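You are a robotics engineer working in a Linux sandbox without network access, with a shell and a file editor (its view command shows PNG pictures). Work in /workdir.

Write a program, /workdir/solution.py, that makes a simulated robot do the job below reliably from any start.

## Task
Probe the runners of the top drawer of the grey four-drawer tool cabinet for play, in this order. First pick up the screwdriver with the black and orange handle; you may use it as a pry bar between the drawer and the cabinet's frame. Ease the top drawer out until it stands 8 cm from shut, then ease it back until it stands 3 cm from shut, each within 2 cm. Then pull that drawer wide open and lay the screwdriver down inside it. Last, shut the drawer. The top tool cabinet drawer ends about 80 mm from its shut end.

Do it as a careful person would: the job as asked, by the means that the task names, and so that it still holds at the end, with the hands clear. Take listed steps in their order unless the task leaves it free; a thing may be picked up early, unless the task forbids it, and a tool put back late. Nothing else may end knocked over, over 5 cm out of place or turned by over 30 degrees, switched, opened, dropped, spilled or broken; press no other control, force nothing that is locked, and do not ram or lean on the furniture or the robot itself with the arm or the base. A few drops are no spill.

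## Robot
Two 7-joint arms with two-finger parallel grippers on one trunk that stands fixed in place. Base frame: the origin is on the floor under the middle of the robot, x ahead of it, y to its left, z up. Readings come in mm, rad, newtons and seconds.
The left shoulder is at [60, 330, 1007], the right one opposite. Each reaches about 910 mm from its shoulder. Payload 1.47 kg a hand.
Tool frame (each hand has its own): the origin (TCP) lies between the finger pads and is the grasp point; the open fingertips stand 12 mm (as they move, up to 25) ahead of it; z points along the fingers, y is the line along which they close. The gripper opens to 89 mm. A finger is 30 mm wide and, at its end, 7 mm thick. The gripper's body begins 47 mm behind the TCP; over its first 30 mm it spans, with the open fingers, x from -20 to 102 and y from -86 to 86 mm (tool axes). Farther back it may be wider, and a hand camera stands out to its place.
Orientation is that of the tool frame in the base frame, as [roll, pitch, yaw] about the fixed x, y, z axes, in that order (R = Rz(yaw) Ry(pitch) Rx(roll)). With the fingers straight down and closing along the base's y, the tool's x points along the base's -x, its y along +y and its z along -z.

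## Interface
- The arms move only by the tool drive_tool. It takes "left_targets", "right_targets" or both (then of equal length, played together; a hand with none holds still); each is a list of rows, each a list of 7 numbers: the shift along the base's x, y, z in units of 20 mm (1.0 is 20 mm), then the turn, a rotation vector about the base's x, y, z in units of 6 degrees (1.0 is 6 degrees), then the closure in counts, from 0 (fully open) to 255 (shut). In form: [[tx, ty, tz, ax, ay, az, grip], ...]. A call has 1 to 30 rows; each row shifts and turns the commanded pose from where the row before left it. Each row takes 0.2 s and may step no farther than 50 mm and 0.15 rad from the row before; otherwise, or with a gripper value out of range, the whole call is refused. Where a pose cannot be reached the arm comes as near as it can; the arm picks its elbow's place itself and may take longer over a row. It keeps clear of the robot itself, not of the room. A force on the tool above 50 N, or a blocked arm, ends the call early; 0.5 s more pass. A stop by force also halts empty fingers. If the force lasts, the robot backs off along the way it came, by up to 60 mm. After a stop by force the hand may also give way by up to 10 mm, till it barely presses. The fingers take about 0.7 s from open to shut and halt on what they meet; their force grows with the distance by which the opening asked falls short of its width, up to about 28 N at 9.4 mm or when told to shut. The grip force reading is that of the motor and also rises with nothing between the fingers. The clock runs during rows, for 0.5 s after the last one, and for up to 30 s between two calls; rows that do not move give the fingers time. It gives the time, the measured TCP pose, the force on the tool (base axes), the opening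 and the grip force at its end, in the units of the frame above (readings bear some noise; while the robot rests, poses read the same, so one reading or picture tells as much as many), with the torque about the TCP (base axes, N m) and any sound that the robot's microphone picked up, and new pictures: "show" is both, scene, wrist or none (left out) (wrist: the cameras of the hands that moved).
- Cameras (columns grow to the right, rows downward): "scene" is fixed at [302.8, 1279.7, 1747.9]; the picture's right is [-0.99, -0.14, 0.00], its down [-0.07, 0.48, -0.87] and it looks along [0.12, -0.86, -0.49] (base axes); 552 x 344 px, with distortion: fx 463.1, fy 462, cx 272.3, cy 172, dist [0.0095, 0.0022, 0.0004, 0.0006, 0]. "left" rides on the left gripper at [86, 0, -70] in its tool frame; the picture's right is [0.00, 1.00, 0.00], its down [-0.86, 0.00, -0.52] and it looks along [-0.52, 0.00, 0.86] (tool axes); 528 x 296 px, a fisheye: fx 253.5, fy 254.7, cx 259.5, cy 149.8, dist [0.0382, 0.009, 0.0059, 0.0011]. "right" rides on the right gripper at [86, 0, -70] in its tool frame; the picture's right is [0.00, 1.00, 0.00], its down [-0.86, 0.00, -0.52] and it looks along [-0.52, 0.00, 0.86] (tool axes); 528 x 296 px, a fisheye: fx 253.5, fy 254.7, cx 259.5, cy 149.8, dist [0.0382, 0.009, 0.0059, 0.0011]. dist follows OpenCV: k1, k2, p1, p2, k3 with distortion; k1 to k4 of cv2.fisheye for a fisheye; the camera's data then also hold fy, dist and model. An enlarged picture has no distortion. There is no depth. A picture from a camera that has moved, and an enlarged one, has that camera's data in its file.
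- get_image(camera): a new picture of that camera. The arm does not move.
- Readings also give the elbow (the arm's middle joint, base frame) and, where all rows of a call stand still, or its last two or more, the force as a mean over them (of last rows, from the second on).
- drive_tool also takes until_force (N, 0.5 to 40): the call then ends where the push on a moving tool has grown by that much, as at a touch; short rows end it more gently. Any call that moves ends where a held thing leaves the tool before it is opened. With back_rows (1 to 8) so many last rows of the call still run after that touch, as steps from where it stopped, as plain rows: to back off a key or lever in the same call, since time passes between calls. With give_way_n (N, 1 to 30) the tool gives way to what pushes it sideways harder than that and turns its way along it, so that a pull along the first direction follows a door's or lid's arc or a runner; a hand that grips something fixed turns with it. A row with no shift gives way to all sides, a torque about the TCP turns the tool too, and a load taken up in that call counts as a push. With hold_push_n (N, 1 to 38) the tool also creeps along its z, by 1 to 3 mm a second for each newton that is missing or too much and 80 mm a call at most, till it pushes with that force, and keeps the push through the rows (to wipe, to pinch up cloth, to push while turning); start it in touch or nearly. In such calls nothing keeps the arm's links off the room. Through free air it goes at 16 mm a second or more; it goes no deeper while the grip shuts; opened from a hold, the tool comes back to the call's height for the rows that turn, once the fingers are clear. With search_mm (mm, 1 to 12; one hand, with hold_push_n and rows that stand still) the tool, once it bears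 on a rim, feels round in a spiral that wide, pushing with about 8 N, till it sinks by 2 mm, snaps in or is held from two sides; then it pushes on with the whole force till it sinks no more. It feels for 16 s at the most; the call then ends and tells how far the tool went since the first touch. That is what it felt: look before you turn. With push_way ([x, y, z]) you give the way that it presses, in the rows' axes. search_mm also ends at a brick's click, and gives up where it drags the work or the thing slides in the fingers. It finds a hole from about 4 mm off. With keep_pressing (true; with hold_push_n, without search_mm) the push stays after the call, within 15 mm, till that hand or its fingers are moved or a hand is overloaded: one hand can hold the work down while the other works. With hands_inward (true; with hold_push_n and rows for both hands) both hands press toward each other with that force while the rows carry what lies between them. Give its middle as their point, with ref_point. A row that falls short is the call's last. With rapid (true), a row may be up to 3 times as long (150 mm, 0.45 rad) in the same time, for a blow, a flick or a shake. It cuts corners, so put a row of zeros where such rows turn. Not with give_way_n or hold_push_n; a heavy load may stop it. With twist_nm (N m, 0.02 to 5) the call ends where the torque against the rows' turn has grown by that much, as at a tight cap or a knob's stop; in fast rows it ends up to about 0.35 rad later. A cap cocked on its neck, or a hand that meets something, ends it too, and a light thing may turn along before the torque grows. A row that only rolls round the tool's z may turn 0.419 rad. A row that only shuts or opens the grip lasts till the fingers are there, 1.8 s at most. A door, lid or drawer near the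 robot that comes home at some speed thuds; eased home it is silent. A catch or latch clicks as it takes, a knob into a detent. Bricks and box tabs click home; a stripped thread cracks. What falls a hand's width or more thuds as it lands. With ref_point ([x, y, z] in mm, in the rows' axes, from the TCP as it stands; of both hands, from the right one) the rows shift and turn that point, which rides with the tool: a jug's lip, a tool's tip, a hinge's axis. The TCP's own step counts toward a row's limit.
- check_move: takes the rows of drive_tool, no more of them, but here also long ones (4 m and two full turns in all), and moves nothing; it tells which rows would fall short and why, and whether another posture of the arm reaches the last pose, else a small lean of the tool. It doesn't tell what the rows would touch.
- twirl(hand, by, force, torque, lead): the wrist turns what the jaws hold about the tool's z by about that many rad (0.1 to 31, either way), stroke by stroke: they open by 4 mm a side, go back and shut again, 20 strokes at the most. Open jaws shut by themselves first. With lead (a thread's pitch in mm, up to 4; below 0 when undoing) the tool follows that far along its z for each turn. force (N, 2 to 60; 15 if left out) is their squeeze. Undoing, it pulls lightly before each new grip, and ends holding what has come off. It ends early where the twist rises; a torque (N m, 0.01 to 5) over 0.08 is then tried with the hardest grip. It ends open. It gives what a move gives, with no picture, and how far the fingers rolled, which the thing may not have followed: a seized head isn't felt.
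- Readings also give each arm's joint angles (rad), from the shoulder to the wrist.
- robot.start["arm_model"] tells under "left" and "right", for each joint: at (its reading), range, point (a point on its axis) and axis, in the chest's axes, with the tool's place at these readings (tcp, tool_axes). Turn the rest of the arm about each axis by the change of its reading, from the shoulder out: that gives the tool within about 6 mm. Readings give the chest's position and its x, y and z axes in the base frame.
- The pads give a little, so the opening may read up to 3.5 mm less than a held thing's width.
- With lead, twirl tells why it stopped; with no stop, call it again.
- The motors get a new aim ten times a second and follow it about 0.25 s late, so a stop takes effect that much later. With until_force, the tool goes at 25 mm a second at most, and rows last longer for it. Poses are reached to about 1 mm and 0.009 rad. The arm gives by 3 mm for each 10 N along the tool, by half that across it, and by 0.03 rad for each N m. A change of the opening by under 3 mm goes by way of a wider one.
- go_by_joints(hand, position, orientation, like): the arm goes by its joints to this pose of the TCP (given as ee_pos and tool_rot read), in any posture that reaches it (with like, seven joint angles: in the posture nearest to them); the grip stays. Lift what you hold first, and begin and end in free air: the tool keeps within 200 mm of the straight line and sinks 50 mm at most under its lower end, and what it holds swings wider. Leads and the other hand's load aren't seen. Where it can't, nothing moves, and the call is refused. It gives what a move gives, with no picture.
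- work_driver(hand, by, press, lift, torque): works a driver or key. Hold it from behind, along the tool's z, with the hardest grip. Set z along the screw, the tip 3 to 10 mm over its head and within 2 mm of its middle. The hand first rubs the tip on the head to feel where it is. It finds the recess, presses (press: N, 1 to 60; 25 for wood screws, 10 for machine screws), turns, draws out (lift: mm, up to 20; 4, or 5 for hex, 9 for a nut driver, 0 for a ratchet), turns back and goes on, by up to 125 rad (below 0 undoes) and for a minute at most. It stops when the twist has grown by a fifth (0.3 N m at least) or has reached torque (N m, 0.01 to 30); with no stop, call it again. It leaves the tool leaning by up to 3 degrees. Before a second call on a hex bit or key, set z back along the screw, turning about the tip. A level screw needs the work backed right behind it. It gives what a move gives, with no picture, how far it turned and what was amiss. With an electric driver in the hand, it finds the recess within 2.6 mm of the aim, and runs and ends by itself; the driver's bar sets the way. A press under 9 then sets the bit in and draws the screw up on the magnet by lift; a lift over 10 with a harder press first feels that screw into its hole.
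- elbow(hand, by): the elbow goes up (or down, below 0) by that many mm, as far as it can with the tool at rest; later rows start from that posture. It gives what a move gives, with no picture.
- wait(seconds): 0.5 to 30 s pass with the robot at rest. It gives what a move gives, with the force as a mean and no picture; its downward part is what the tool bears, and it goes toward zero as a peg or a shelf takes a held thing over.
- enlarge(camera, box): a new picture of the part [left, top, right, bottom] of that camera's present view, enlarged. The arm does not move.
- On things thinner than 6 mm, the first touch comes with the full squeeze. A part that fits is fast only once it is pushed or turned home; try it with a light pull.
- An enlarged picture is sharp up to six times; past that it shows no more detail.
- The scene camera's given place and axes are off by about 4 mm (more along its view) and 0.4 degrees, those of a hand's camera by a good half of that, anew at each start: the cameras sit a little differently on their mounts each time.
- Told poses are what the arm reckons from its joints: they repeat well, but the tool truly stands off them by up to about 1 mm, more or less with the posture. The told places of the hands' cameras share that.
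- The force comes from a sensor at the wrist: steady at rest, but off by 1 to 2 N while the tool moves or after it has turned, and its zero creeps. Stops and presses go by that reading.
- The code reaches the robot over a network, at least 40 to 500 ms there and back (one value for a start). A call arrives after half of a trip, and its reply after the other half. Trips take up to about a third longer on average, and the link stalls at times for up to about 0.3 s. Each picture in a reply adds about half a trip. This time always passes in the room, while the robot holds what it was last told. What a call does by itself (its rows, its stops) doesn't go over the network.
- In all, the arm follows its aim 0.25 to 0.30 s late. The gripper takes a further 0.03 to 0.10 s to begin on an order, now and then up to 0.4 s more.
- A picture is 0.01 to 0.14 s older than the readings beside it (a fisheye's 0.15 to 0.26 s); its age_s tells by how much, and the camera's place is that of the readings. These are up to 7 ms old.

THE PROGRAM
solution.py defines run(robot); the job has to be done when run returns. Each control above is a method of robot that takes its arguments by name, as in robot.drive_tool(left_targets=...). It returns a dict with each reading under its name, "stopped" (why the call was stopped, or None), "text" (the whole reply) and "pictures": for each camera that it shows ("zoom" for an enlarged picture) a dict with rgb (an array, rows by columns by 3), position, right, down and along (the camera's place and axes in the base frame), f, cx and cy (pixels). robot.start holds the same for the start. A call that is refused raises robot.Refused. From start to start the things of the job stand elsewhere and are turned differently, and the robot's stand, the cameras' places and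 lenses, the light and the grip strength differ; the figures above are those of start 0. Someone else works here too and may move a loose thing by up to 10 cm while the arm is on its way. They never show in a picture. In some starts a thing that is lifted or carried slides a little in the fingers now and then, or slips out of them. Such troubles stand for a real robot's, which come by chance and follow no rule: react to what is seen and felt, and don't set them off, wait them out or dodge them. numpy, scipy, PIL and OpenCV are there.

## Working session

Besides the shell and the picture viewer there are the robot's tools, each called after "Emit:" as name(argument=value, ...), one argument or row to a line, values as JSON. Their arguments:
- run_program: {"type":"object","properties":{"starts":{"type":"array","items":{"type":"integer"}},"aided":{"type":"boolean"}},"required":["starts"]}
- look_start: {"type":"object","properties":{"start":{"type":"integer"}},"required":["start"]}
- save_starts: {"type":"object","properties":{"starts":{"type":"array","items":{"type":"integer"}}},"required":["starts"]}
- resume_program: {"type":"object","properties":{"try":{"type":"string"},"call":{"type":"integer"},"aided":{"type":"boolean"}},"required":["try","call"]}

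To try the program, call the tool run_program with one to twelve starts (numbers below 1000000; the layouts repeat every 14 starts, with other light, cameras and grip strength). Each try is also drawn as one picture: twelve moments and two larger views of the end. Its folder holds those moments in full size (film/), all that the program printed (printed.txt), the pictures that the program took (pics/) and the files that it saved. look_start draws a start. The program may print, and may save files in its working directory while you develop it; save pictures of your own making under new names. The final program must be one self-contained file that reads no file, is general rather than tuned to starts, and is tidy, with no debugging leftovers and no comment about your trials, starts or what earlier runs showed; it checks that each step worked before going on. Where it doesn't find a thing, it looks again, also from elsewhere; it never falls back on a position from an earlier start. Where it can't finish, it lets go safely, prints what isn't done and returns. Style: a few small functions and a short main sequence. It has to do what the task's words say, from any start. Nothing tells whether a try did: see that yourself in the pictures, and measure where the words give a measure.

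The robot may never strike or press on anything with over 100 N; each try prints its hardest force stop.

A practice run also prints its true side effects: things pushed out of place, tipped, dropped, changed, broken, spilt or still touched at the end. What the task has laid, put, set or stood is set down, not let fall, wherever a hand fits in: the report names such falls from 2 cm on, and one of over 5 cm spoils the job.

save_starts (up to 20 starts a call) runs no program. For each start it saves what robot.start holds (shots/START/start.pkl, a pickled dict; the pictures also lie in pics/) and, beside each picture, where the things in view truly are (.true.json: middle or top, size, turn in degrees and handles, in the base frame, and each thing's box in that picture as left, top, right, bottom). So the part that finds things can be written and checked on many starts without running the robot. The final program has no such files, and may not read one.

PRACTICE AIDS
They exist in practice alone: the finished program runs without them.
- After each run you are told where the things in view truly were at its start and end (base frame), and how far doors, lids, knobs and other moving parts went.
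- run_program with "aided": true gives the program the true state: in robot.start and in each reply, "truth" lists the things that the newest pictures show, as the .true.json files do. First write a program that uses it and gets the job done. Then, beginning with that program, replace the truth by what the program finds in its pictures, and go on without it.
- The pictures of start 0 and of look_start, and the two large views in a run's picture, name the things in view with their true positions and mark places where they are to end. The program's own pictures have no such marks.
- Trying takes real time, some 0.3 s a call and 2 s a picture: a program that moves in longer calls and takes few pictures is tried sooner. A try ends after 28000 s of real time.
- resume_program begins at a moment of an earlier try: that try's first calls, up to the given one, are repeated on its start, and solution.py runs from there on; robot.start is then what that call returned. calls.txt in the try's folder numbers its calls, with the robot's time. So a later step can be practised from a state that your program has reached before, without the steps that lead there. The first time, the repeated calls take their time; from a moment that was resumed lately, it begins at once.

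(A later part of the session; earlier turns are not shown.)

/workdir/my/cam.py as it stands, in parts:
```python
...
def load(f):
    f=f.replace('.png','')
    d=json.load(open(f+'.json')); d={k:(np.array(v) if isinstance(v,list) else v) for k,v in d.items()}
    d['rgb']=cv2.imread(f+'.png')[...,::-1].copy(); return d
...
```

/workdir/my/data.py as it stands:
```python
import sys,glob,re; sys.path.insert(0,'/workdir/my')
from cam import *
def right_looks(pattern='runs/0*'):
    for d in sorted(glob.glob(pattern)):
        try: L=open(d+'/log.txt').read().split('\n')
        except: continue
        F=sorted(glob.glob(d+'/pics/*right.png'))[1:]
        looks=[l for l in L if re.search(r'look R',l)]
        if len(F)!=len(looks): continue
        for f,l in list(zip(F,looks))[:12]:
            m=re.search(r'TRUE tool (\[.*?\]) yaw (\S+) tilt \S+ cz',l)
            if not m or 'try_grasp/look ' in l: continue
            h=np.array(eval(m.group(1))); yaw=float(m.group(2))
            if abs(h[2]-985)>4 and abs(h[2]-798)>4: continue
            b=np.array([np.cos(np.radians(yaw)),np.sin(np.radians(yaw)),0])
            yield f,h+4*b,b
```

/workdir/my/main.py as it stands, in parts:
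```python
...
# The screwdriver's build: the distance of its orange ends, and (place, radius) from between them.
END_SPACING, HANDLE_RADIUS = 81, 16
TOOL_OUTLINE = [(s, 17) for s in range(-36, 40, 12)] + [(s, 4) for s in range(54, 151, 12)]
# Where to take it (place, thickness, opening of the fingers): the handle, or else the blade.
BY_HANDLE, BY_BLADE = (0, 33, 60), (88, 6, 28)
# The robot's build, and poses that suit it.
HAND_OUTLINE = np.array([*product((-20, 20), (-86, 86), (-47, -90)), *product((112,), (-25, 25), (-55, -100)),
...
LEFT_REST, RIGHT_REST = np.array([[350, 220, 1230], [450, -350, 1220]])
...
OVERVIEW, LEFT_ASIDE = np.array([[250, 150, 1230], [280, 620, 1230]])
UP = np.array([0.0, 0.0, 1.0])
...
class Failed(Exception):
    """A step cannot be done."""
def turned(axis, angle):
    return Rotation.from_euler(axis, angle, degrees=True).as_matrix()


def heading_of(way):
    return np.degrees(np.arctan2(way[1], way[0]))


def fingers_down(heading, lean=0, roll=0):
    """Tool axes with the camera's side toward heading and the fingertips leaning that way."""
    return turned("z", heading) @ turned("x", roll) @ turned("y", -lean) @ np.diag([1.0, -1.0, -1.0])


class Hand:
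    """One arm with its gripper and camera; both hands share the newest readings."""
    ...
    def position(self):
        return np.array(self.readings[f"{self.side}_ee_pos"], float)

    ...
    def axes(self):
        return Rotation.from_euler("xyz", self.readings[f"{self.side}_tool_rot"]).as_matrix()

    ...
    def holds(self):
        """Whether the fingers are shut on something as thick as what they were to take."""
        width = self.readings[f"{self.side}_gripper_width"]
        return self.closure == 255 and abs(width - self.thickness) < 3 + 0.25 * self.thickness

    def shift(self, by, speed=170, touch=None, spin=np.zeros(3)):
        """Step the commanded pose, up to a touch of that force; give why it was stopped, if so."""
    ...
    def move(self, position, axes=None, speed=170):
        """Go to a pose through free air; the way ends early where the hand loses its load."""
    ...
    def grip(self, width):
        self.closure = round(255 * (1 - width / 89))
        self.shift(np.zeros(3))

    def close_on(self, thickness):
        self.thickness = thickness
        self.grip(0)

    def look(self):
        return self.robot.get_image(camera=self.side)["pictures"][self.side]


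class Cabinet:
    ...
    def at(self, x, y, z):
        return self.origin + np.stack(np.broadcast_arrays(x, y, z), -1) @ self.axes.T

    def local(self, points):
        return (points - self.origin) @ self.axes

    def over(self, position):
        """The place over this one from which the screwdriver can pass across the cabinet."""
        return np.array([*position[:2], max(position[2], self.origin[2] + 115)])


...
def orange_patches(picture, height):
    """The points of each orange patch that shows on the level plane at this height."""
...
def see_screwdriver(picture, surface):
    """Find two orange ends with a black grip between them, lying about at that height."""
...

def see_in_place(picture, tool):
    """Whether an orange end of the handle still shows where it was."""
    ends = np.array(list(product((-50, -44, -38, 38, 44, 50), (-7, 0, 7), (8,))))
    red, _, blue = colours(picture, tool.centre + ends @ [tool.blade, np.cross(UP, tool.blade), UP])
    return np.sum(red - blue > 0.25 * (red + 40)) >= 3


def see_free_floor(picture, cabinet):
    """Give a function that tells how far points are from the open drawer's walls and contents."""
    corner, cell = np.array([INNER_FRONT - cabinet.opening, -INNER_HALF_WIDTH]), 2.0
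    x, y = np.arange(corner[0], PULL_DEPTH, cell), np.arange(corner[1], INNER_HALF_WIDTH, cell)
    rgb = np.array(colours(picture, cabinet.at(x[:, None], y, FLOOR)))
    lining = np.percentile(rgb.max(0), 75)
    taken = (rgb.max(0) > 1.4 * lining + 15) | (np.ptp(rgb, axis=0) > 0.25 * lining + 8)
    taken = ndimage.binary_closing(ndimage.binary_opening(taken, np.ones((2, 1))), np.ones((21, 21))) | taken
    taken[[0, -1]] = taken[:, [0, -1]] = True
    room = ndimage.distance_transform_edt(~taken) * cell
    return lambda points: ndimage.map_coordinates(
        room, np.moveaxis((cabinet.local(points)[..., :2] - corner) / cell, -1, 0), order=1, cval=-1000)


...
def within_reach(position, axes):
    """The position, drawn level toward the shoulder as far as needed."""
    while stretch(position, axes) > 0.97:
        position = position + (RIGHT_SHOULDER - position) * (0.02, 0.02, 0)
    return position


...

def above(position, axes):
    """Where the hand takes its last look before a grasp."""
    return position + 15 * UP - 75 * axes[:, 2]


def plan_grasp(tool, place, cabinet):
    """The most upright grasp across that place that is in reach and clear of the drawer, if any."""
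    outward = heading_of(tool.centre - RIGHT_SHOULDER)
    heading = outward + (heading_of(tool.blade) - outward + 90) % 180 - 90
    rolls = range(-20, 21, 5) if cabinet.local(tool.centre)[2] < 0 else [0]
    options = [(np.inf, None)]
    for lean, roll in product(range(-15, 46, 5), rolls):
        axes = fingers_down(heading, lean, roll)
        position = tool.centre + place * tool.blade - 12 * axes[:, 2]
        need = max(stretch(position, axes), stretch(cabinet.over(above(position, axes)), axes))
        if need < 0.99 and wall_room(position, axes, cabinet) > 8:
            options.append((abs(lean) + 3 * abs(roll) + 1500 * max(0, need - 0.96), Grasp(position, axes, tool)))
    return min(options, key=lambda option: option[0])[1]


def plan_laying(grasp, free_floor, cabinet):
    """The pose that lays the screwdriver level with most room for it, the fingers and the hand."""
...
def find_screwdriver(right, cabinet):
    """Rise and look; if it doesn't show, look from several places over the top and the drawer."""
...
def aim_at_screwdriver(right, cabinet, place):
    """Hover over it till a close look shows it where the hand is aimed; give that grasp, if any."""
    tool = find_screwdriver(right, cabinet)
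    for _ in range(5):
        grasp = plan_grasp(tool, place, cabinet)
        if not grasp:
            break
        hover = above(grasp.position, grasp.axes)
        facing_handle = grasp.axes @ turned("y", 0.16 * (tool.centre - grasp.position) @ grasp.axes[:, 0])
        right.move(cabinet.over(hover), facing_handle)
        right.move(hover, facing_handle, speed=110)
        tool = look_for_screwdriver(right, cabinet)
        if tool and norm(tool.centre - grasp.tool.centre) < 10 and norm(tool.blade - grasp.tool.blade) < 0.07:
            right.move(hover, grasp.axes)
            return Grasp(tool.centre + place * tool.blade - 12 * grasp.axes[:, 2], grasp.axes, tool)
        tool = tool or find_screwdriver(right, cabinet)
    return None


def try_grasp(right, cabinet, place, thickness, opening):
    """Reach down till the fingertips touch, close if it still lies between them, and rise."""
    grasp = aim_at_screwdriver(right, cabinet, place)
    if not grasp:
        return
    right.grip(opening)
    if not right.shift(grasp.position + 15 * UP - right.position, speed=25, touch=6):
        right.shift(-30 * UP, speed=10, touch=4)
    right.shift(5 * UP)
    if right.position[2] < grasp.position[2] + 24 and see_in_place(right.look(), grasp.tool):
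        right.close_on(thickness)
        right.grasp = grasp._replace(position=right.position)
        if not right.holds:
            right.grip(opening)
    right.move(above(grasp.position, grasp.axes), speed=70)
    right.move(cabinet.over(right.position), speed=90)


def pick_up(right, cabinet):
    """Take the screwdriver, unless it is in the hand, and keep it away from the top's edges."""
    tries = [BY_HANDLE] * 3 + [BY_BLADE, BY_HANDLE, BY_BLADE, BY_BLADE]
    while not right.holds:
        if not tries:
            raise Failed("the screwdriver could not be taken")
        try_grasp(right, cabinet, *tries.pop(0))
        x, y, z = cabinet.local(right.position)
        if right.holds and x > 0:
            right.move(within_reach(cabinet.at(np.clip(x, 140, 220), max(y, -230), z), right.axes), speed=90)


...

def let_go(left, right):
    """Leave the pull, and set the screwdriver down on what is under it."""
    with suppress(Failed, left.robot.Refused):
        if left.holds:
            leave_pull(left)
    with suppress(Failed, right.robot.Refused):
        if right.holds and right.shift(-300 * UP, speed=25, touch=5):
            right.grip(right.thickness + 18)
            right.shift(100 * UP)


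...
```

View /workdir/runs/017_start28/film.png

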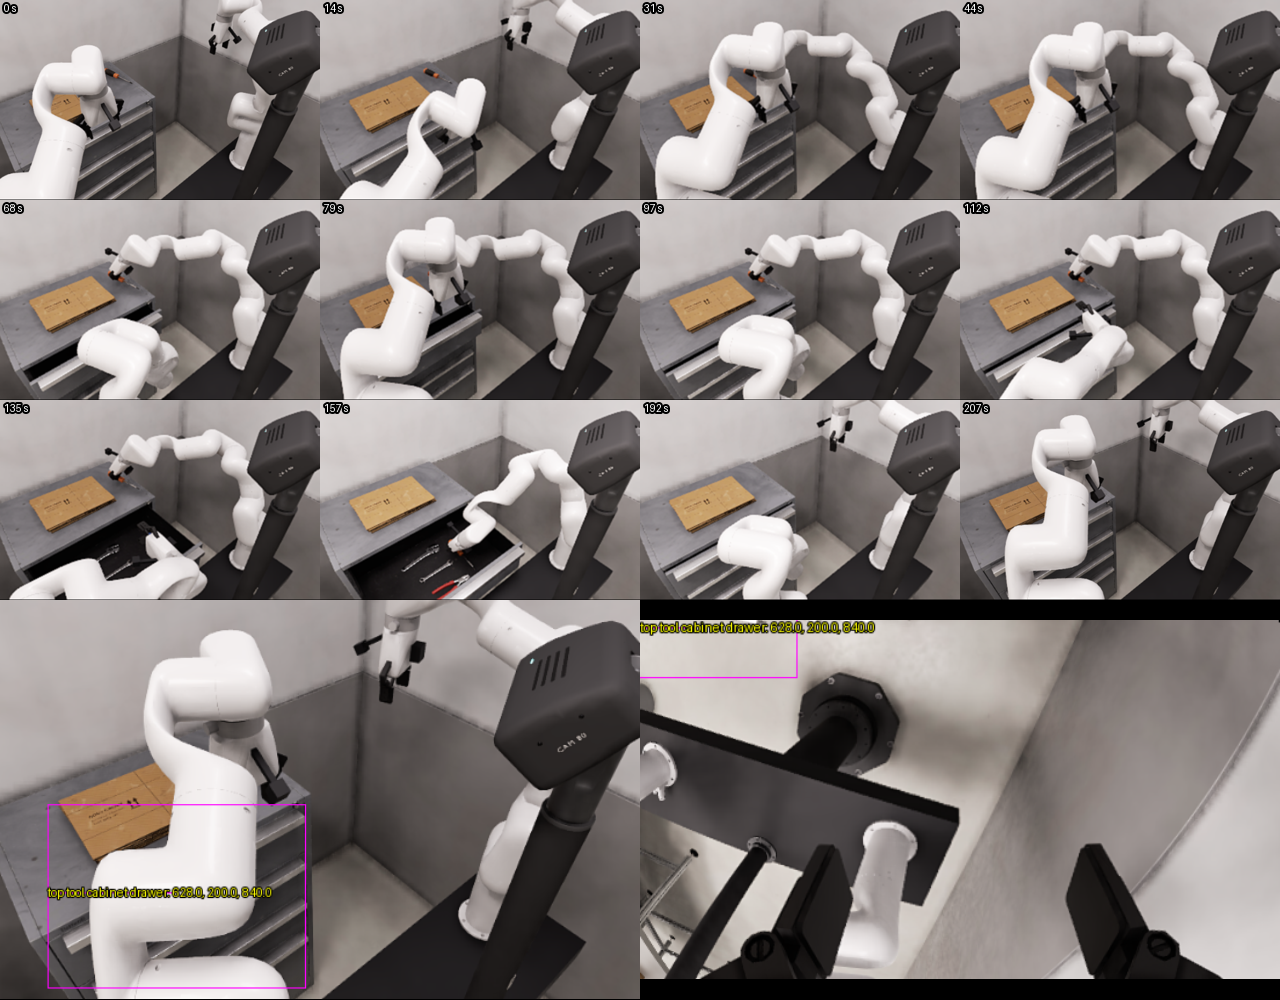

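```bash
cd /workdir && cut -c1-230 runs/017_start41/log.txt | sed 's/ q=\[[^]]*\]//' | grep -v "slide_drawer\|take_pull\|leave_pull"
```

```text
1 take_posture/move R t=1.8 p=[450.2, -350.0, 1220.0] F=[0.3, 0.1, 0.0] w=88.8/88.8
2 _run_module_as_main/take_posture R t=6.2 p=[449.7, -350.3, 1219.9] F=[1.2, -0.6, 0.8] w=88.8/88.8
3 take_posture/move L t=7.3 p=[350.1, 220.1, 1230.2] F=[-0.1, -0.3, 0.3] w=88.8/88.8
4 _run_module_as_main/take_posture R t=8.3 p=[449.8, -350.0, 1219.8] F=[1.7, -0.3, 0.3] w=88.8/88.8
5 find_cabinet/move L t=9.7 p=[380.5, 150.1, 1250.0] F=[-0.1, -0.5, 0.1] w=88.8/88.8
6 find_cabinet/look L TRUE tool [812.0, -142.0, 985.0] yaw 178.0 tilt 0 cz 985.0 TRUE drawer 0.0
7 find_cabinet/move L t=11.8 p=[260.0, 150.9, 1119.1] F=[0.0, 0.5, 0.5] w=88.8/88.8
8 find_cabinet/look L TRUE tool [812.0, -142.0, 985.0] yaw 178.0 tilt 0 cz 985.0 TRUE drawer 0.0
9 find_cabinet/move L t=13.6 p=[249.7, 150.2, 1231.3] F=[-0.5, 0.3, 0.1] w=88.8/88.8
10 find_cabinet/look L TRUE tool [812.0, -142.0, 985.0] yaw 178.0 tilt 0 cz 985.0 TRUE drawer 0.0
   = see_cabinet (array([477. , 156.7, 940. ]), -0.5999999999999999, 0.7509121015358176)
11 aim_at_screwdriver/find_screwdriver/grip R t=15.9 p=[449.8, -350.0, 1219.8] F=[1.3, -0.7, 0.7] w=88.8/88.8
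12 find_screwdriver/look_for_screwdriver/look R TRUE tool [812.0, -142.0, 985.0] yaw 178.0 tilt 0 cz 985.0 TRUE drawer 0.0
   = see_screwdriver None
13 aim_at_screwdriver/find_screwdriver/move R t=19.2 p=[645.0, -75.1, 1220.4] F=[1.4, 0.0, 0.6] w=88.8/88.8
14 find_screwdriver/look_for_screwdriver/look R TRUE tool [812.0, -142.0, 985.0] yaw 178.0 tilt 0 cz 985.0 TRUE drawer 0.0
   = see_screwdriver (array([ 813.8, -143.5,  984. ]), 175.8)
   = plan_grasp (array([ 807.8, -143.1,  994.4]), array([ -4.2,   0. , -30. ]))
15 try_grasp/aim_at_screwdriver/move R t=21.7 p=[770.4, -140.2, 1077.0] F=[1.6, -0.4, 1.4] w=88.8/88.8
16 aim_at_screwdriver/look_for_screwdriver/look R TRUE tool [788.0, -122.0, 985.0] yaw 177.0 tilt 0 cz 985.0 TRUE drawer 0.0
   = see_screwdriver (array([ 808.7, -142.3,  984. ]), 176.9)
17 pick_up/try_grasp/grip R t=23.5 p=[770.6, -140.4, 1074.3] F=[1.3, 0.1, -0.1] w=88.8/60.0
18 pick_up/try_grasp R t=27.3 p=[798.5, -142.2, 1022.0] F=[1.6, -0.1, 2.4] w=88.8/60.0 STOP touch
19 pick_up/try_grasp R t=28.9 p=[797.5, -142.7, 1026.4] F=[0.2, 0.1, 0.1] w=88.8/60.0
20 pick_up/try_grasp/move R t=30.6 p=[764.8, -138.6, 1072.7] F=[0.3, -0.1, -0.2] w=88.8/60.0
21 aim_at_screwdriver/find_screwdriver/grip R t=32.7 p=[764.7, -138.5, 1073.0] F=[0.1, 0.0, 0.3] w=88.8/88.8
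22 find_screwdriver/look_for_screwdriver/look R TRUE tool [771.0, -110.0, 985.0] yaw 176.0 tilt 0 cz 985.0 TRUE drawer 0.0
   = see_screwdriver (array([ 765.5, -107.8,  984. ]), 176.2)
   = plan_grasp (array([ 760.4, -107.5,  994.9]), array([ -3.8,   0. , -25. ]))
23 try_grasp/aim_at_screwdriver/move R t=34.5 p=[728.0, -104.7, 1078.4] F=[-0.1, -0.1, 0.2] w=88.8/88.8
24 aim_at_screwdriver/look_for_screwdriver/look R TRUE tool [771.0, -110.0, 985.0] yaw 176.0 tilt 0 cz 985.0 TRUE drawer 0.0
   = see_screwdriver (array([ 767.9, -109.5,  984. ]), 175.5)
25 pick_up/try_grasp/grip R t=36.3 p=[728.4, -105.1, 1078.0] F=[0.1, 0.1, 0.3] w=88.8/60.0
26 pick_up/try_grasp R t=40.2 p=[764.2, -109.7, 1009.4] F=[0.3, -0.4, 0.0] w=88.8/60.0
27 pick_up/try_grasp R t=43.0 p=[764.1, -109.8, 996.6] F=[-0.4, -0.4, 0.9] w=88.8/60.0 STOP touch
28 pick_up/try_grasp R t=43.8 p=[763.8, -109.8, 1001.5] F=[0.1, -0.1, 0.0] w=88.8/60.0
29 pick_up/try_grasp/look R TRUE tool [771.0, -110.0, 985.0] yaw 176.0 tilt 0 cz 985.0 TRUE drawer 0.0
   = see_in_place True
30 try_grasp/close_on/grip R t=45.6 p=[764.0, -109.7, 1001.8] F=[0.3, 0.3, 1.9] w=88.8/34.0
31 pick_up/try_grasp/move R t=47.5 p=[731.2, -107.0, 1077.0] F=[0.0, 0.0, -1.0] w=88.8/34.0
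32 pick_up/move R t=48.8 p=[694.3, -76.0, 1077.0] F=[-0.3, 0.2, -1.0] w=88.8/34.0
   = see_opening 76.0
   = see_opening 28.0
   = see_opening 353.0
71 lay_in_drawer/look L TRUE tool [702.0, -78.0, 1061.0] yaw 175.0 tilt 2 cz 1060.0 TRUE drawer 352.8
72 lay_in_drawer/move L t=133.2 p=[279.3, 620.8, 1229.4] F=[1.5, -0.4, -1.3] w=67.6/33.6
   = plan_laying (array([359.7, 327.6, 813.8]), array([ 30.,   0., -25.]))
73 lay_in_drawer/move R t=138.9 p=[360.2, 328.2, 1055.4] F=[-0.3, -0.1, -0.9] w=67.6/33.6
74 lay_in_drawer/set_down/move R t=141.9 p=[360.3, 327.7, 858.4] F=[-0.2, -0.2, -1.0] w=67.6/33.6
75 lay_in_drawer/set_down R t=146.7 p=[360.0, 327.7, 816.1] F=[0.3, 0.5, 0.3] w=67.6/33.6 STOP touch
76 lay_in_drawer/set_down/grip R t=147.7 p=[360.0, 327.7, 816.1] F=[-0.1, 0.2, 0.3] w=67.6/50.4
   = set_down True
77 lay_in_drawer/find_screwdriver/move R t=150.6 p=[360.3, 327.5, 1053.9] F=[-0.1, 0.0, 0.0] w=67.6/50.4
78 lay_in_drawer/find_screwdriver/grip R t=151.9 p=[360.1, 327.6, 1054.8] F=[-0.1, 0.0, 0.0] w=67.6/88.4
79 find_screwdriver/look_for_screwdriver/look R TRUE tool [367.0, 330.0, 798.0] yaw -150.0 tilt 0 cz 799.0 TRUE drawer 352.8
   = see_screwdriver None
   = see_screwdriver (array([364. , 327.4, 796. ]), -150.6)
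80 lay_in_drawer/move R t=157.6 p=[450.2, -351.2, 1221.1] F=[-0.3, -0.1, 0.7] w=67.6/88.4
   = see_opening 0.0
```

```bash
cd /workdir && cat > my/t10.py <<'E'
from data import *; from main import *
np.set_printoptions(precision=1,suppress=True)
T=[]
for d in sorted(glob.glob('runs/01[137]*')):
    L=open(d+'/log.txt').read().split('\n'); F=sorted(glob.glob(d+'/pics/*right.png'))[1:]
    looks=[l for l in L if re.search(r'look R',l)]
    if len(F)!=len(looks): continue
    prev=None
    for f,l in list(zip(F,looks))[:14]:
        m=re.search(r'TRUE tool (\[.*?\]) yaw (\S+) tilt \S+ cz',l)
        if not m: continue
        h=np.array(eval(m.group(1))); yaw=float(m.group(2)); b=turned('z',yaw)[:,0]
        if prev is not None and norm(h-prev)>3 and h[2]>900 and prev[2]>900: print('   MOVED',f,(h-prev)@turned('z',yaw),l.split()[1])
        prev=h
        if 'try_grasp/look ' in l:
            p=load(f); t=see_screwdriver(p,970)
            print(f, t and ((t.centre-h-4*b)@turned('z',yaw), round(heading_of(t.blade)-yaw,1)))
            T.append(cv2.resize(p['rgb'][...,::-1],None,fx=.5,fy=.5))
T=T[:30]; T+=[T[0]*0]*(-len(T)%5)
cv2.imwrite('my/m.png',np.vstack([np.hstack(T[i:i+5]) for i in range(0,len(T),5)]))
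E
python3 my/t10.py
```

```text
   MOVED runs/011_start0/pics/079_right.png [-443.5 -463.8   55. ] lay_in_drawer/look
   MOVED runs/011_start1/pics/080_right.png [-374.9   45.5   53. ] lay_in_drawer/look
   MOVED runs/011_start10/pics/081_right.png [-423.  157.   54.] lay_in_drawer/look
   MOVED runs/011_start13/pics/030_right.png [-78.9  -6.4   0. ] aim_at_screwdriver/find_screwdriver/look
   MOVED runs/011_start13/pics/097_right.png [-122.3 -666.9   52. ] lay_in_drawer/look
   MOVED runs/011_start2/pics/080_right.png [-406.    50.9   52. ] lay_in_drawer/look
   MOVED runs/011_start4/pics/081_right.png [ 151.7 -273.6   53. ] lay_in_drawer/look
   MOVED runs/011_start5/pics/031_right.png [-88.5   3.8   0. ] aim_at_screwdriver/find_screwdriver/look
   MOVED runs/011_start5/pics/097_right.png [ 23.2 305.   55. ] lay_in_drawer/look
   MOVED runs/011_start6/pics/080_right.png [ 86.9 290.5  55. ] lay_in_drawer/look
   MOVED runs/011_start7/pics/083_right.png [ 97.4 288.3  58. ] lay_in_drawer/look
   MOVED runs/011_start8/pics/081_right.png [-375.  161.   54.] lay_in_drawer/look
   MOVED runs/011_start9/pics/030_right.png [-70.1 -58.5   0. ] aim_at_screwdriver/find_screwdriver/look
   MOVED runs/011_start9/pics/095_right.png [ 244.3 -564.6   53. ] lay_in_drawer/look
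runs/013_start13/pics/025_right.png (array([-3.5, -1.2,  1. ]), np.float64(-180.6))
runs/013_start14/pics/025_right.png (array([-2.4, -1. ,  1. ]), np.float64(180.4))
runs/013_start17/pics/025_right.png (array([-13.2,   1. ,   1. ]), np.float64(-0.8))
runs/013_start19/pics/025_right.png (array([-7.3, -0.4,  1. ]), np.float64(-0.5))
runs/013_start23/pics/025_right.png (array([1.6, 1.4, 1. ]), np.float64(-0.4))
runs/013_start25/pics/024_right.png (array([-11.2,  -1. ,   1. ]), np.float64(-1.1))
runs/013_start26/pics/025_right.png (array([3.8, 1.6, 1. ]), np.float64(-0.4))
runs/013_start27/pics/024_right.png (array([-5.7,  0.8,  1. ]), np.float64(-180.7))
   MOVED runs/013_start28/pics/026_right.png [-58.8  23.2   0. ] pick_up/try_grasp/look
runs/013_start28/pics/026_right.png (array([-6.5,  7.2,  1. ]), np.float64(-4.9))
runs/013_start28/pics/053_right.png None
runs/013_start3/pics/025_right.png (array([-11.4,   1.4,   1. ]), np.float64(-0.9))
runs/013_start41/pics/025_right.png (array([-0.8,  0.2,  1. ]), np.float64(-181.0))
   MOVED runs/013_start42/pics/025_right.png [-86.1   3.4   0. ] pick_up/try_grasp/look
runs/013_start42/pics/025_right.png None
runs/017_start13/pics/026_right.png (array([-3.2, -1.2,  1. ]), np.float64(-180.8))
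runs/017_start19/pics/026_right.png (array([-7. , -0.6,  1. ]), np.float64(-0.4))
runs/017_start27/pics/025_right.png (array([-5.1,  0.4,  1. ]), np.float64(-180.9))
runs/017_start28/pics/027_right.png (array([-4.9,  4.4,  1. ]), np.float64(177.8))
   MOVED runs/017_start41/pics/019_right.png [ 25.  -18.7   0. ] aim_at_screwdriver/look_for_screwdriver/look
   MOVED runs/017_start41/pics/027_right.png [ 17.8 -10.8   0. ] find_screwdriver/look_for_screwdriver/look
runs/017_start41/pics/035_right.png (array([ 0.5, -1. ,  1. ]), np.float64(-180.7))
runs/017_start42/pics/026_right.png (array([-4.4,  0.7,  1. ]), np.float64(179.9))
```

View /workdir/my/m.png

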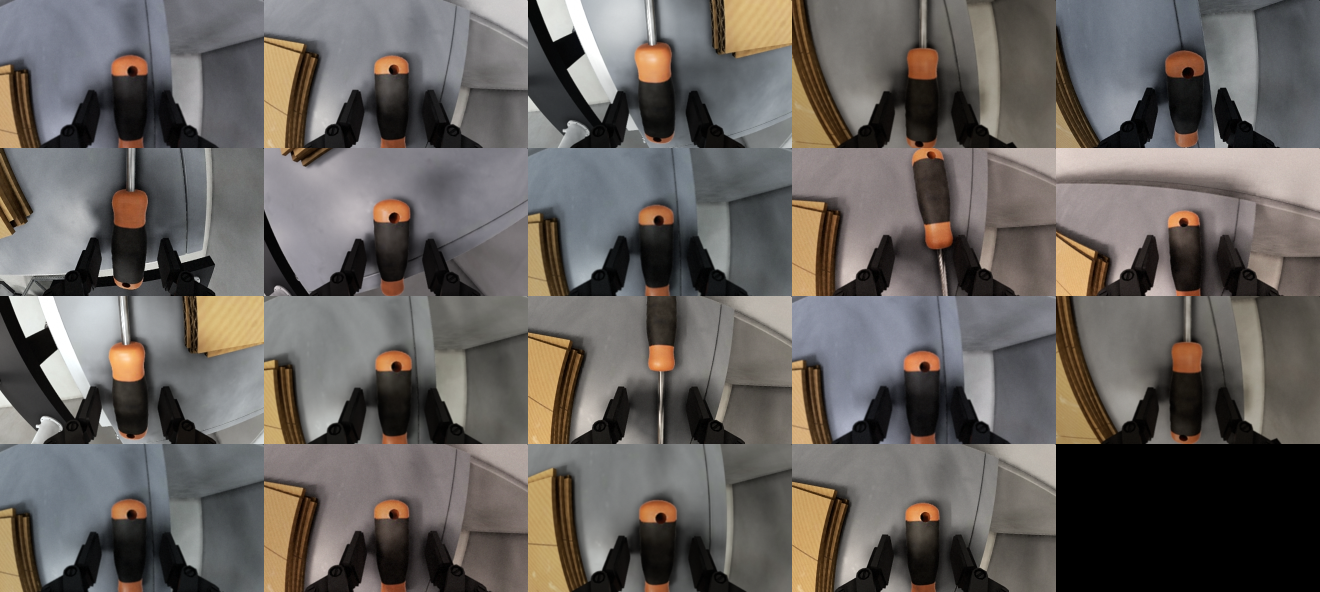

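```bash
cd /workdir && cat > my/t11.py <<'E'
from data import *; from main import *
import time
np.set_printoptions(precision=1,suppress=True)
for d in sorted(glob.glob(sys.argv[1])):
    L=open(d+'/log.txt').read().split('\n'); F=iter(sorted(glob.glob(d+'/pics/*right.png'))[1:])
    for l in L:
        m=re.search(r'= see_screwdriver \(array\((\[.*?\])\), (\S+)\)',l)
        if m: c=np.array(eval(m.group(1))); R=turned('z',float(m.group(2)))
        if 'look R' in l:
            f=next(F,None)
            if f and re.search('(try_grasp|reach_down)/look ',l):
                t=time.time(); print(f,[((q.mean(0)-c)@R)[:2] for q in orange_patches(load(f),c[2])],round(time.time()-t,2))
E
python3 my/t11.py 'runs/01[37]*'
```

```text
runs/013_start13/pics/025_right.png [array([42.4, -0.2]), array([-40.3,  -0.3])] 0.51
runs/013_start14/pics/025_right.png [array([35.7, -0.1]), array([-39.2,  -1.7])] 0.4
runs/013_start17/pics/025_right.png [array([-64.8,   0.4]), array([43.4,  0.2])] 0.38
runs/013_start19/pics/025_right.png [array([-50.5,   0.4]), array([40.7,  0.1])] 0.39
runs/013_start23/pics/025_right.png [array([43.9,  1. ]), array([-39.4,   0.9])] 0.38
runs/013_start25/pics/024_right.png [array([-58.8,   1.1]), array([43.7,  0.2])] 0.44
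runs/013_start26/pics/025_right.png [array([45.7,  0.8]), array([-38.5,  -1.1])] 0.4
runs/013_start27/pics/024_right.png [array([40.9, -0.7]), array([-40.1,  -1. ])] 0.4
runs/013_start28/pics/026_right.png [array([ 17.5, -18.5]), array([111.9, -17.8])] 0.39
runs/013_start28/pics/053_right.png [array([-40.9,   0.2]), array([40.1,  6.4])] 0.4
runs/013_start3/pics/025_right.png [array([-62.6,  -1. ]), array([40.7,  2. ])] 0.38
runs/013_start41/pics/025_right.png [array([42.2, -0.4]), array([-40.2,   0.1])] 0.44
runs/013_start42/pics/025_right.png [array([-45.3,   4.2])] 0.39
runs/017_start13/pics/026_right.png [array([42.7,  0.2]), array([-40.2,  -0.2])] 0.38
runs/017_start19/pics/026_right.png [array([-51.5,  -0.2]), array([41.6,  0.2])] 0.41
runs/017_start27/pics/025_right.png [array([42. , -0.2]), array([-40.4,  -0.5])] 0.45
runs/017_start28/pics/027_right.png [array([43. , -0.1]), array([-40.7,   1.6])] 0.45
runs/017_start41/pics/035_right.png [array([42.9, -0.4]), array([-38.8,  -0.5])] 0.4
runs/017_start42/pics/026_right.png [array([38.9,  0.8]), array([-39.9,   0.6])] 0.41
```

```bash
cd /workdir && python3 - <<'E'
s=open('my/main.py').read()
def rep(a,b):
    global s
    assert s.count(a)==1,(s.count(a),a); s=s.replace(a,b)
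a=s.index('def see_in_place('); b=s.index('def see_free_floor(')
s=s[:a]+'''def see_in_place(picture, tool):
    """Whether an orange end of the handle still shows where it was."""
    ends = tool.centre + np.outer([-0.5, 0.5], END_SPACING * tool.blade)
    return any(norm(patch.mean(0) - end) < 10 for patch in orange_patches(picture, tool.centre[2]) for end in ends)


'''+s[b:]
rep('''def above(position, axes):
    """Where the hand takes its last look before a grasp."""
    return position + 15 * UP - 75 * axes[:, 2]
''','''def above(position, axes, back=75):
    """A place on the hand's way down to a grasp."""
    return position + 15 * UP - back * axes[:, 2]
''')
a=s.index('def try_grasp('); b=s.index('def pick_up(')
s=s[:a]+'''def reach_down(right, grasp):
    """Go down till the fingertips touch; tell whether the screwdriver lies between them."""
    right.move(above(grasp.position, grasp.axes, 30), grasp.axes, speed=40)
    if not see_in_place(right.look(), grasp.tool):
        return False
    if not right.shift(above(grasp.position, grasp.axes, 0) - right.position, speed=18, touch=6):
        right.shift(-40 * UP, speed=10, touch=4)
    right.shift(5 * UP)
    return right.position[2] < grasp.position[2] + 22 and see_in_place(right.look(), grasp.tool)


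def try_grasp(right, cabinet, place, thickness, opening):
    grasp = aim_at_screwdriver(right, cabinet, place)
    if not grasp:
        return
    right.grip(opening)
    if reach_down(right, grasp):
        right.close_on(thickness)
        right.grasp = grasp._replace(position=right.position)
        if not right.holds:
            right.grip(opening)
    right.move(above(grasp.position, grasp.axes), speed=70)
    right.move(cabinet.over(right.position), speed=90)


'''+s[b:]
rep("            right.move(hover, grasp.axes)\n","")
open('my/main.py','w').write(s)
E
cat > my/blade.py <<'E'

BY_HANDLE = BY_BLADE
E
cat my/main.py my/blade.py my/debug.py > solution.py
```

```text
(no output)
```

Emit:
run_program(
  starts=[126,125,107,117],
  aided=true,
)

```text
start 126: the program ran to its end; ended at 221 s after 117 calls; force stops 0; side effects: none; picture: runs/018_start126/film.png
truly, at the start (base frame, mm): cross screwdriver middle [773.0, -82.0, 985.0], turned -164.0 degrees; top tool cabinet drawer middle [628.0, 200.0, 840.0], slid to 0.0 (shut 0.0, open 375.0)
truly, at the end (base frame, mm): top tool cabinet drawer middle [628.0, 200.0, 840.0], slid to -0.0 (shut 0.0, open 375.0)
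truly, parts that move: top tool cabinet drawer slides from 0 (shut) to 375 (open) mm: 0 at the start, 0 to 352.8 on the way, -0 at the end; second tool cabinet drawer slides from 0 (shut) to 375 (open) mm: 0 at the start, 0 to 0 on the way, 0 at the end
The drawer stands 79 mm from shut (seen: 78 mm).
The drawer stands 32 mm from shut (seen: 30 mm).
The drawer stands 352 mm from shut (seen: 355 mm).
The screwdriver lies in the drawer.
The drawer stands 0 mm from shut (seen: 0 mm).

start 125: the program ran to its end; ended at 209 s after 88 calls; force stops 0; side effects: none; picture: runs/018_start125/film.png
truly, at the start (base frame, mm): cross screwdriver middle [756.0, -140.0, 985.0], turned 178.0 degrees; top tool cabinet drawer middle [628.0, 150.0, 840.0], slid to 0.0 (shut 0.0, open 375.0)
truly, at the end (base frame, mm): top tool cabinet drawer middle [628.0, 150.0, 840.0], slid to -0.0 (shut 0.0, open 375.0)
truly, parts that move: top tool cabinet drawer slides from 0 (shut) to 375 (open) mm: 0 at the start, 0 to 352.7 on the way, -0 at the end; second tool cabinet drawer slides from 0 (shut) to 375 (open) mm: 0 at the start, 0 to 0 on the way, 0 at the end
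The drawer stands 79 mm from shut (seen: 77 mm).
The drawer stands 31 mm from shut (seen: 30 mm).
The drawer stands 352 mm from shut (seen: 354 mm).
The screwdriver lies in the drawer.
The drawer stands 0 mm from shut (seen: 0 mm).

start 107: the program ran to its end; ended at 185 s after 98 calls; force stops 0; side effects: none; picture: runs/018_start107/film.png
truly, at the start (base frame, mm): cross screwdriver middle [688.0, -205.0, 985.0], turned 172.0 degrees; top tool cabinet drawer middle [628.0, 100.0, 840.0], slid to 0.0 (shut 0.0, open 375.0)
truly, at the end (base frame, mm): top tool cabinet drawer middle [628.0, 100.0, 840.0], slid to -0.0 (shut 0.0, open 375.0)
truly, parts that move: top tool cabinet drawer slides from 0 (shut) to 375 (open) mm: 0 at the start, 0 to 351.9 on the way, -0 at the end; second tool cabinet drawer slides from 0 (shut) to 375 (open) mm: 0 at the start, 0 to 0 on the way, 0 at the end
The drawer stands 79 mm from shut (seen: 76 mm).
The drawer stands 32 mm from shut (seen: 30 mm).
The drawer stands 352 mm from shut (seen: 354 mm).
The screwdriver lies in the drawer.
The drawer stands 0 mm from shut (seen: 0 mm).

start 117: the program ran to its end; ended at 27 s after 15 calls; force stops 0; side effects: none; picture: runs/018_start117/film.png
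truly, at the start (base frame, mm): cross screwdriver middle [753.0, -88.0, 985.0], turned -13.0 degrees; top tool cabinet drawer middle [628.0, 200.0, 840.0], slid to 0.0 (shut 0.0, open 375.0)
truly, at the end (base frame, mm): cross screwdriver middle [753.0, -88.0, 985.0], turned -13.0 degrees; top tool cabinet drawer middle [628.0, 200.0, 840.0], slid to 0.0 (shut 0.0, open 375.0); flat carton blank middle [733.0, 206.0, 991.0], turned -88.0 degrees; flat carton blank middle [730.0, 208.0, 997.0], turned -91.0 degrees; flat carton blank middle [730.0, 204.0, 985.0], turned -90.0 degrees; flat carton blank middle [733.0, 202.0, 979.0], turned -92.0 degrees; flat carton blank middle [730.0, 200.0, 973.0], turned -89.0 degrees
truly, parts that move: top tool cabinet drawer slides from 0 (shut) to 375 (open) mm: 0 at the start, 0 to 0 on the way, 0 at the end
Stopped: the right hand did not get to [ 748.  -85. 1073.]. Not done: pick up the screwdriver; ease the drawer out to 8 cm; ease it back to 3 cm; pull it wide open; lay the screwdriver in it; shut it.
```

```bash
cd /workdir && cat > my/lg.sh <<'E'
#!/bin/bash
sed 's/ q=\[[^]]*\]//; s/ TRUE drawer.*//; s/^\([0-9]*\) [a-z_]*\/\([a-z_]*\/\)/\1 \2/; s/array//g' runs/$1/log.txt | grep -v "slide_drawer\|take_pull\|leave_pull\|take_posture\|find_cabinet\| L t=\|see_opening" | cut -c1-200
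E
chmod +x my/lg.sh; my/lg.sh 018_start126
```

```text
   = see_cabinet (([483. , 203.9, 939. ]), -0.3999999999999999, 0.705268922351855)
11 find_screwdriver/grip R t=15.7 p=[449.9, -350.2, 1220.1] F=[-0.8, 0.2, 0.5] w=88.8/88.8
12 look_for_screwdriver/look R TRUE tool [827.0, -66.0, 985.0] yaw -164.0 tilt 0 cz 985.0
   = see_screwdriver None
13 find_screwdriver/move R t=19.8 p=[651.4, -27.0, 1219.4] F=[-0.8, 0.1, 0.5] w=88.8/88.8
14 look_for_screwdriver/look R TRUE tool [827.0, -66.0, 985.0] yaw -164.0 tilt 0 cz 985.0
   = see_screwdriver (([827.2, -65.1, 983. ]), -165.0)
   = plan_grasp (([738.3, -89. , 994.3]), ([ 15.,   0., -20.]))
15 aim_at_screwdriver/move R t=22.4 p=[713.7, -95.9, 1078.6] F=[-0.9, 0.3, 0.2] w=88.8/88.8
16 look_for_screwdriver/look R TRUE tool [827.0, -66.0, 985.0] yaw -164.0 tilt 0 cz 985.0
   = see_screwdriver (([829.2, -64.7, 983. ]), -164.0)
17 try_grasp/grip R t=24.6 p=[713.6, -95.9, 1079.1] F=[-0.8, 0.0, 0.4] w=88.8/27.5
18 reach_down/move R t=26.5 p=[731.2, -92.9, 1038.0] F=[-1.1, 0.1, 0.9] w=88.8/27.5
19 reach_down/look R TRUE tool [827.0, -66.0, 985.0] yaw -164.0 tilt 0 cz 985.0
   = see_in_place True
20 try_grasp/reach_down R t=29.6 p=[741.0, -90.1, 1008.9] F=[-0.1, -0.1, -0.2] w=88.8/27.5
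21 try_grasp/reach_down R t=32.1 p=[741.0, -89.5, 998.7] F=[0.0, 0.1, 0.9] w=88.8/27.5 STOP touch
22 try_grasp/reach_down R t=33.0 p=[740.9, -89.5, 1003.7] F=[-0.4, -0.1, 0.4] w=88.8/27.5
23 reach_down/look R TRUE tool [827.0, -66.0, 985.0] yaw -164.0 tilt 0 cz 985.0
   = see_in_place True
24 close_on/grip R t=34.8 p=[741.1, -89.5, 1003.7] F=[-0.1, 0.1, 0.3] w=88.8/5.9
25 try_grasp/move R t=37.0 p=[716.8, -97.3, 1079.9] F=[0.0, 0.3, 0.1] w=88.8/0.0 STOP stopped in row 6 (right hand): the held thing left the tool; the commanded pose is now the measured one
26 find_screwdriver/grip R t=38.7 p=[716.8, -97.4, 1079.8] F=[0.1, 0.5, 0.0] w=88.8/88.8
27 look_for_screwdriver/look R TRUE tool [817.0, -71.0, 985.0] yaw -165.0 tilt 0 cz 985.0
   = see_screwdriver None
28 find_screwdriver/move R t=41.8 p=[652.6, -28.1, 1217.7] F=[0.0, 0.2, -0.1] w=88.8/88.8
29 look_for_screwdriver/look R TRUE tool [817.0, -71.0, 985.0] yaw -165.0 tilt 0 cz 985.0
   = see_screwdriver (([817.7, -70.3, 983. ]), -166.2)
   = plan_grasp (([728.3, -92.3, 994.3]), ([ 13.8,   0. , -20. ]))
30 aim_at_screwdriver/move R t=44.3 p=[703.0, -97.9, 1079.7] F=[-0.3, 0.3, 0.1] w=88.8/88.8
31 look_for_screwdriver/look R TRUE tool [817.0, -71.0, 985.0] yaw -165.0 tilt 0 cz 985.0
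   = see_screwdriver (([819.6, -70.8, 983. ]), -165.5)
32 try_grasp/grip R t=47.2 p=[703.0, -97.5, 1080.3] F=[0.4, -0.3, -0.5] w=88.8/27.5
33 reach_down/move R t=49.1 p=[719.8, -96.8, 1037.8] F=[0.0, 0.0, 0.0] w=88.8/27.5
34 reach_down/look R TRUE tool [817.0, -71.0, 985.0] yaw -165.0 tilt 0 cz 985.0
   = see_in_place True
35 try_grasp/reach_down R t=52.3 p=[730.8, -93.9, 1008.3] F=[-0.1, 0.5, 0.1] w=88.8/27.5
36 try_grasp/reach_down R t=54.8 p=[730.5, -93.5, 998.4] F=[0.1, -0.1, 0.7] w=88.8/27.5 STOP touch
37 try_grasp/reach_down R t=55.7 p=[730.5, -93.7, 1003.8] F=[-0.2, -0.3, -0.3] w=88.8/27.5
38 reach_down/look R TRUE tool [817.0, -71.0, 985.0] yaw -165.0 tilt 0 cz 985.0
   = see_in_place True
39 close_on/grip R t=57.6 p=[730.5, -93.6, 1003.6] F=[-0.1, 0.5, -0.3] w=88.8/5.9
40 try_grasp/move R t=59.5 p=[705.2, -100.6, 1078.9] F=[-0.2, 0.1, -1.6] w=88.8/5.9
41 pick_up/move R t=61.6 p=[701.5, -27.2, 1079.7] F=[0.2, -0.5, 0.1] w=88.8/0.0 STOP stopped in row 5 (right hand): the held thing left the tool; the commanded pose is now the measured one
42 find_screwdriver/grip R t=63.1 p=[701.4, -27.3, 1079.8] F=[0.2, 0.0, 0.1] w=88.8/88.8
43 look_for_screwdriver/look R TRUE tool [781.0, -51.0, 985.0] yaw -168.0 tilt 22 cz 985.0
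   = see_screwdriver (([779.7, -50.7, 983. ]), -167.7)
   = plan_grasp (([690.6, -70.1, 994.6]), ([ 12.3,   0. , -15. ]))
44 aim_at_screwdriver/move R t=65.0 p=[671.8, -74.7, 1082.1] F=[0.5, -0.3, 0.1] w=88.8/88.8
45 look_for_screwdriver/look R TRUE tool [781.0, -51.0, 985.0] yaw -168.0 tilt 22 cz 985.0
   = see_screwdriver (([782.5, -49.6, 983. ]), -166.4)
46 try_grasp/grip R t=67.3 p=[671.9, -74.6, 1082.2] F=[0.2, -0.4, 0.1] w=88.8/27.5
47 reach_down/move R t=69.2 p=[685.8, -73.5, 1038.0] F=[0.3, 0.1, -0.1] w=88.8/27.5
48 reach_down/look R TRUE tool [781.0, -51.0, 985.0] yaw -168.0 tilt 22 cz 985.0
   = see_in_place True
49 try_grasp/reach_down R t=72.4 p=[694.5, -70.6, 1008.9] F=[0.2, 0.1, 0.0] w=88.8/27.5
50 try_grasp/reach_down R t=74.9 p=[694.6, -70.2, 997.9] F=[-0.4, -0.3, 1.1] w=88.8/27.5 STOP touch
51 try_grasp/reach_down R t=75.8 p=[694.5, -70.2, 1003.2] F=[-0.2, -0.1, -0.3] w=88.8/27.5
52 reach_down/look R TRUE tool [781.0, -51.0, 985.0] yaw -168.0 tilt 22 cz 985.0
   = see_in_place True
53 close_on/grip R t=77.7 p=[694.5, -70.2, 1002.9] F=[-0.2, 0.3, -0.3] w=88.8/5.9
54 try_grasp/move R t=79.6 p=[674.7, -74.3, 1081.7] F=[0.3, 0.0, -1.1] w=88.8/5.9
55 pick_up/move R t=80.9 p=[675.4, -29.1, 1082.6] F=[-0.3, -0.3, -0.7] w=88.8/5.9
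94 lay_in_drawer/look L TRUE tool [762.0, -9.0, 1058.0] yaw -168.0 tilt 16 cz 1062.0
   = plan_laying (([319. ,  41.3, 814.9]), ([ 10.,   0., -15.]))
96 lay_in_drawer/move R t=169.7 p=[317.7, 40.4, 1054.4] F=[0.0, 0.2, -1.0] w=67.5/5.9
97 set_down/move R t=172.6 p=[318.8, 42.4, 859.8] F=[0.1, 0.1, -0.3] w=67.5/5.9
98 lay_in_drawer/set_down R t=177.6 p=[318.8, 42.5, 815.2] F=[0.0, 0.1, 0.2] w=67.5/5.9 STOP touch
99 set_down/grip R t=178.7 p=[318.8, 42.5, 815.2] F=[-0.1, 0.2, -0.1] w=67.5/24.0
   = set_down True
100 find_screwdriver/move R t=181.8 p=[319.0, 42.0, 1054.9] F=[0.0, 0.1, 0.1] w=67.5/24.0
101 find_screwdriver/grip R t=183.0 p=[319.1, 42.2, 1053.9] F=[-0.3, -0.3, -0.1] w=67.5/88.8
102 look_for_screwdriver/look R TRUE tool [407.0, 59.0, 798.0] yaw -171.0 tilt 22 cz 799.0
   = see_screwdriver None
   = see_screwdriver (([404.3,  60.9, 795. ]), -169.7)
103 lay_in_drawer/move R t=187.8 p=[449.1, -350.2, 1220.4] F=[-0.3, 0.1, -0.2] w=67.5/88.8
```

```bash
cd /workdir && cp my/main.py my/main_v4.py && python3 - <<'E'
s=open('my/main.py').read()
def rep(a,b):
    global s
    assert s.count(a)==1,(s.count(a),a); s=s.replace(a,b)
rep('''END_SPACING, HANDLE_RADIUS = 81, 16
''','''END_SPACING, HANDLE_RADIUS, BLADE_PLACE, BLADE_RADIUS = 81, 16, 88, 3
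''')
rep('''# Where to take it (place, thickness, opening of the fingers): the handle, or else the blade.
BY_HANDLE, BY_BLADE = (0, 33, 60), (88, 6, 28)
''','')
rep('turned("y", 0.16 * (tool.centre - grasp.position) @ grasp.axes[:, 0])','turned("y", 0.16 * place)')
a=s.index('def reach_down('); b=s.index('def let_go(')
s=s[:a]+'''def pinch(right, grasp, radius, opening):
    """Go down till the fingertips touch, and close if the screwdriver still lies between them."""
    right.grip(opening)
    right.move(above(grasp.position, grasp.axes, 30), grasp.axes, speed=40)
    if not see_in_place(right.look(), grasp.tool):
        return False
    if not right.shift(above(grasp.position, grasp.axes, 0) - right.position, speed=18, touch=6):
        right.shift(-40 * UP, speed=10, touch=4)
    right.shift(opening / 12 * UP)  # the fingers reach farther as they close
    if right.position[2] < grasp.position[2] + 22 and see_in_place(right.look(), grasp.tool):
        right.close_on(2 * radius)
        right.grasp = grasp._replace(position=right.position)
        if not right.holds:
            right.grip(opening)
    return right.holds


def try_grasp(right, cabinet, opening):
    """Lift it by the handle; where only the blade is in reach, draw it toward the top's near corner."""
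    if grasp := aim_at_screwdriver(right, cabinet, 0):
        pinch(right, grasp, HANDLE_RADIUS, opening)
    elif (grasp := aim_at_screwdriver(right, cabinet, BLADE_PLACE)) and not cabinet.holds(grasp.tool):
        if pinch(right, grasp, BLADE_RADIUS, 28):
            way = (cabinet.at(70, -250, 0) - grasp.tool.centre) * (1, 1, 0)
            right.shift(80 * way / norm(way), speed=25, touch=8)
            right.grip(28)
    else:
        return
    right.move(above(right.position, grasp.axes, 65), speed=70)
    right.move(cabinet.over(right.position), speed=90)


def pick_up(right, cabinet):
    """Take the screwdriver, unless it is in the hand, and keep it away from the top's edges."""
    openings = [60, 60, 46] * 2
    while not right.holds:
        if not openings:
            raise Failed("the screwdriver could not be taken")
        try_grasp(right, cabinet, openings.pop(0))
        x, y, z = cabinet.local(right.position)
        if right.holds and x > 0:
            right.move(within_reach(cabinet.at(np.clip(x, 140, 220), max(y, -230), z), right.axes), speed=90)


def set_down(right, position):
    """Lower the screwdriver and let go if it rests at this place; tell whether it did."""
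    if right.holds:
        right.move(position + 45 * UP, speed=90)
    for force in (5, 12):
        if right.holds and right.shift((position - right.position - 16) * UP, speed=12, touch=force):
            if right.holds and right.position[2] < position[2] + 12:
                right.grip(right.thickness + 19)
                return True
    return False


def lay_in_drawer(right, left, cabinet):
    """Lay the screwdriver on a free part of the drawer's floor and see that it lies there."""
    free_floor, laid = see_free_floor(left.look(), cabinet), False
    left.move(LEFT_ASIDE, fingers_down(230))
    for _ in range(4):
        with suppress(Failed):
            pick_up(right, cabinet)
        if not right.holds:
            break
        position, axes = plan_laying(right.grasp, free_floor, cabinet)
        right.move(cabinet.over(right.position), speed=110)
        right.move(cabinet.over(position), axes, speed=120)
        if laid := set_down(right, position):
            break
    if right.holds or not cabinet.holds(find_screwdriver(right, cabinet)):
        raise Failed("the screwdriver does not lie in the drawer")
    print("The screwdriver lies in the drawer." if laid else "The screwdriver fell into the drawer; it was not laid down.")
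    right.move(RIGHT_REST, fingers_down(20))


'''+s[b:]
rep('''    def over(self, position):''','''    def holds(self, tool):
        return self.local(tool.centre)[2] < 0

    def over(self, position):''')
rep("if cabinet.local(tool.centre)[2] < 0 else [0]","if cabinet.holds(tool) else [0]")
s=s.replace("cabinet.holds(","cabinet.contains(").replace("def holds(self, tool)","def contains(self, tool)")
open('my/main.py','w').write(s)
E
cat > my/blade.py <<'E'

_pg = plan_grasp
def plan_grasp(tool, place, cabinet):
    return None if place == 0 and tool.centre[0] > 790 and tool.blade[0] < 0 else _pg(tool, place, cabinet)
E
cat > my/inject.py <<'E'

_shift = Hand.shift
_done = []
def _inj(self, by, speed=170, touch=None, spin=np.zeros(3)):
    import sys
    names = [sys._getframe(k).f_code.co_name for k in (1, 2)]
    if self.side == 'right' and self.holds and self.thickness > 20 and not _done and names == ['move', WHERE] and norm(by) > 20:
        _done.append(1)
        part = np.random.default_rng(int(abs(by[0]) * 1000)).uniform(*PART)
        _shift(self, by * part, speed, touch, spin * part)
        self.closure = 130; _shift(self, np.zeros(3)); self.closure = 255; _shift(self, np.zeros(3))
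        print('INJECTED release at', self.position)
        return 'the held thing left the tool'
    return _shift(self, by, speed, touch, spin)
_inj.__code__ = _inj.__code__.replace(co_name='shift')
Hand.shift = _inj
E
(cat my/main.py my/blade.py; echo "WHERE, PART = 'lay_in_drawer', (0.2, 0.95)"; cat my/inject.py my/debug.py) > solution.py
```

```text
(no output)
```

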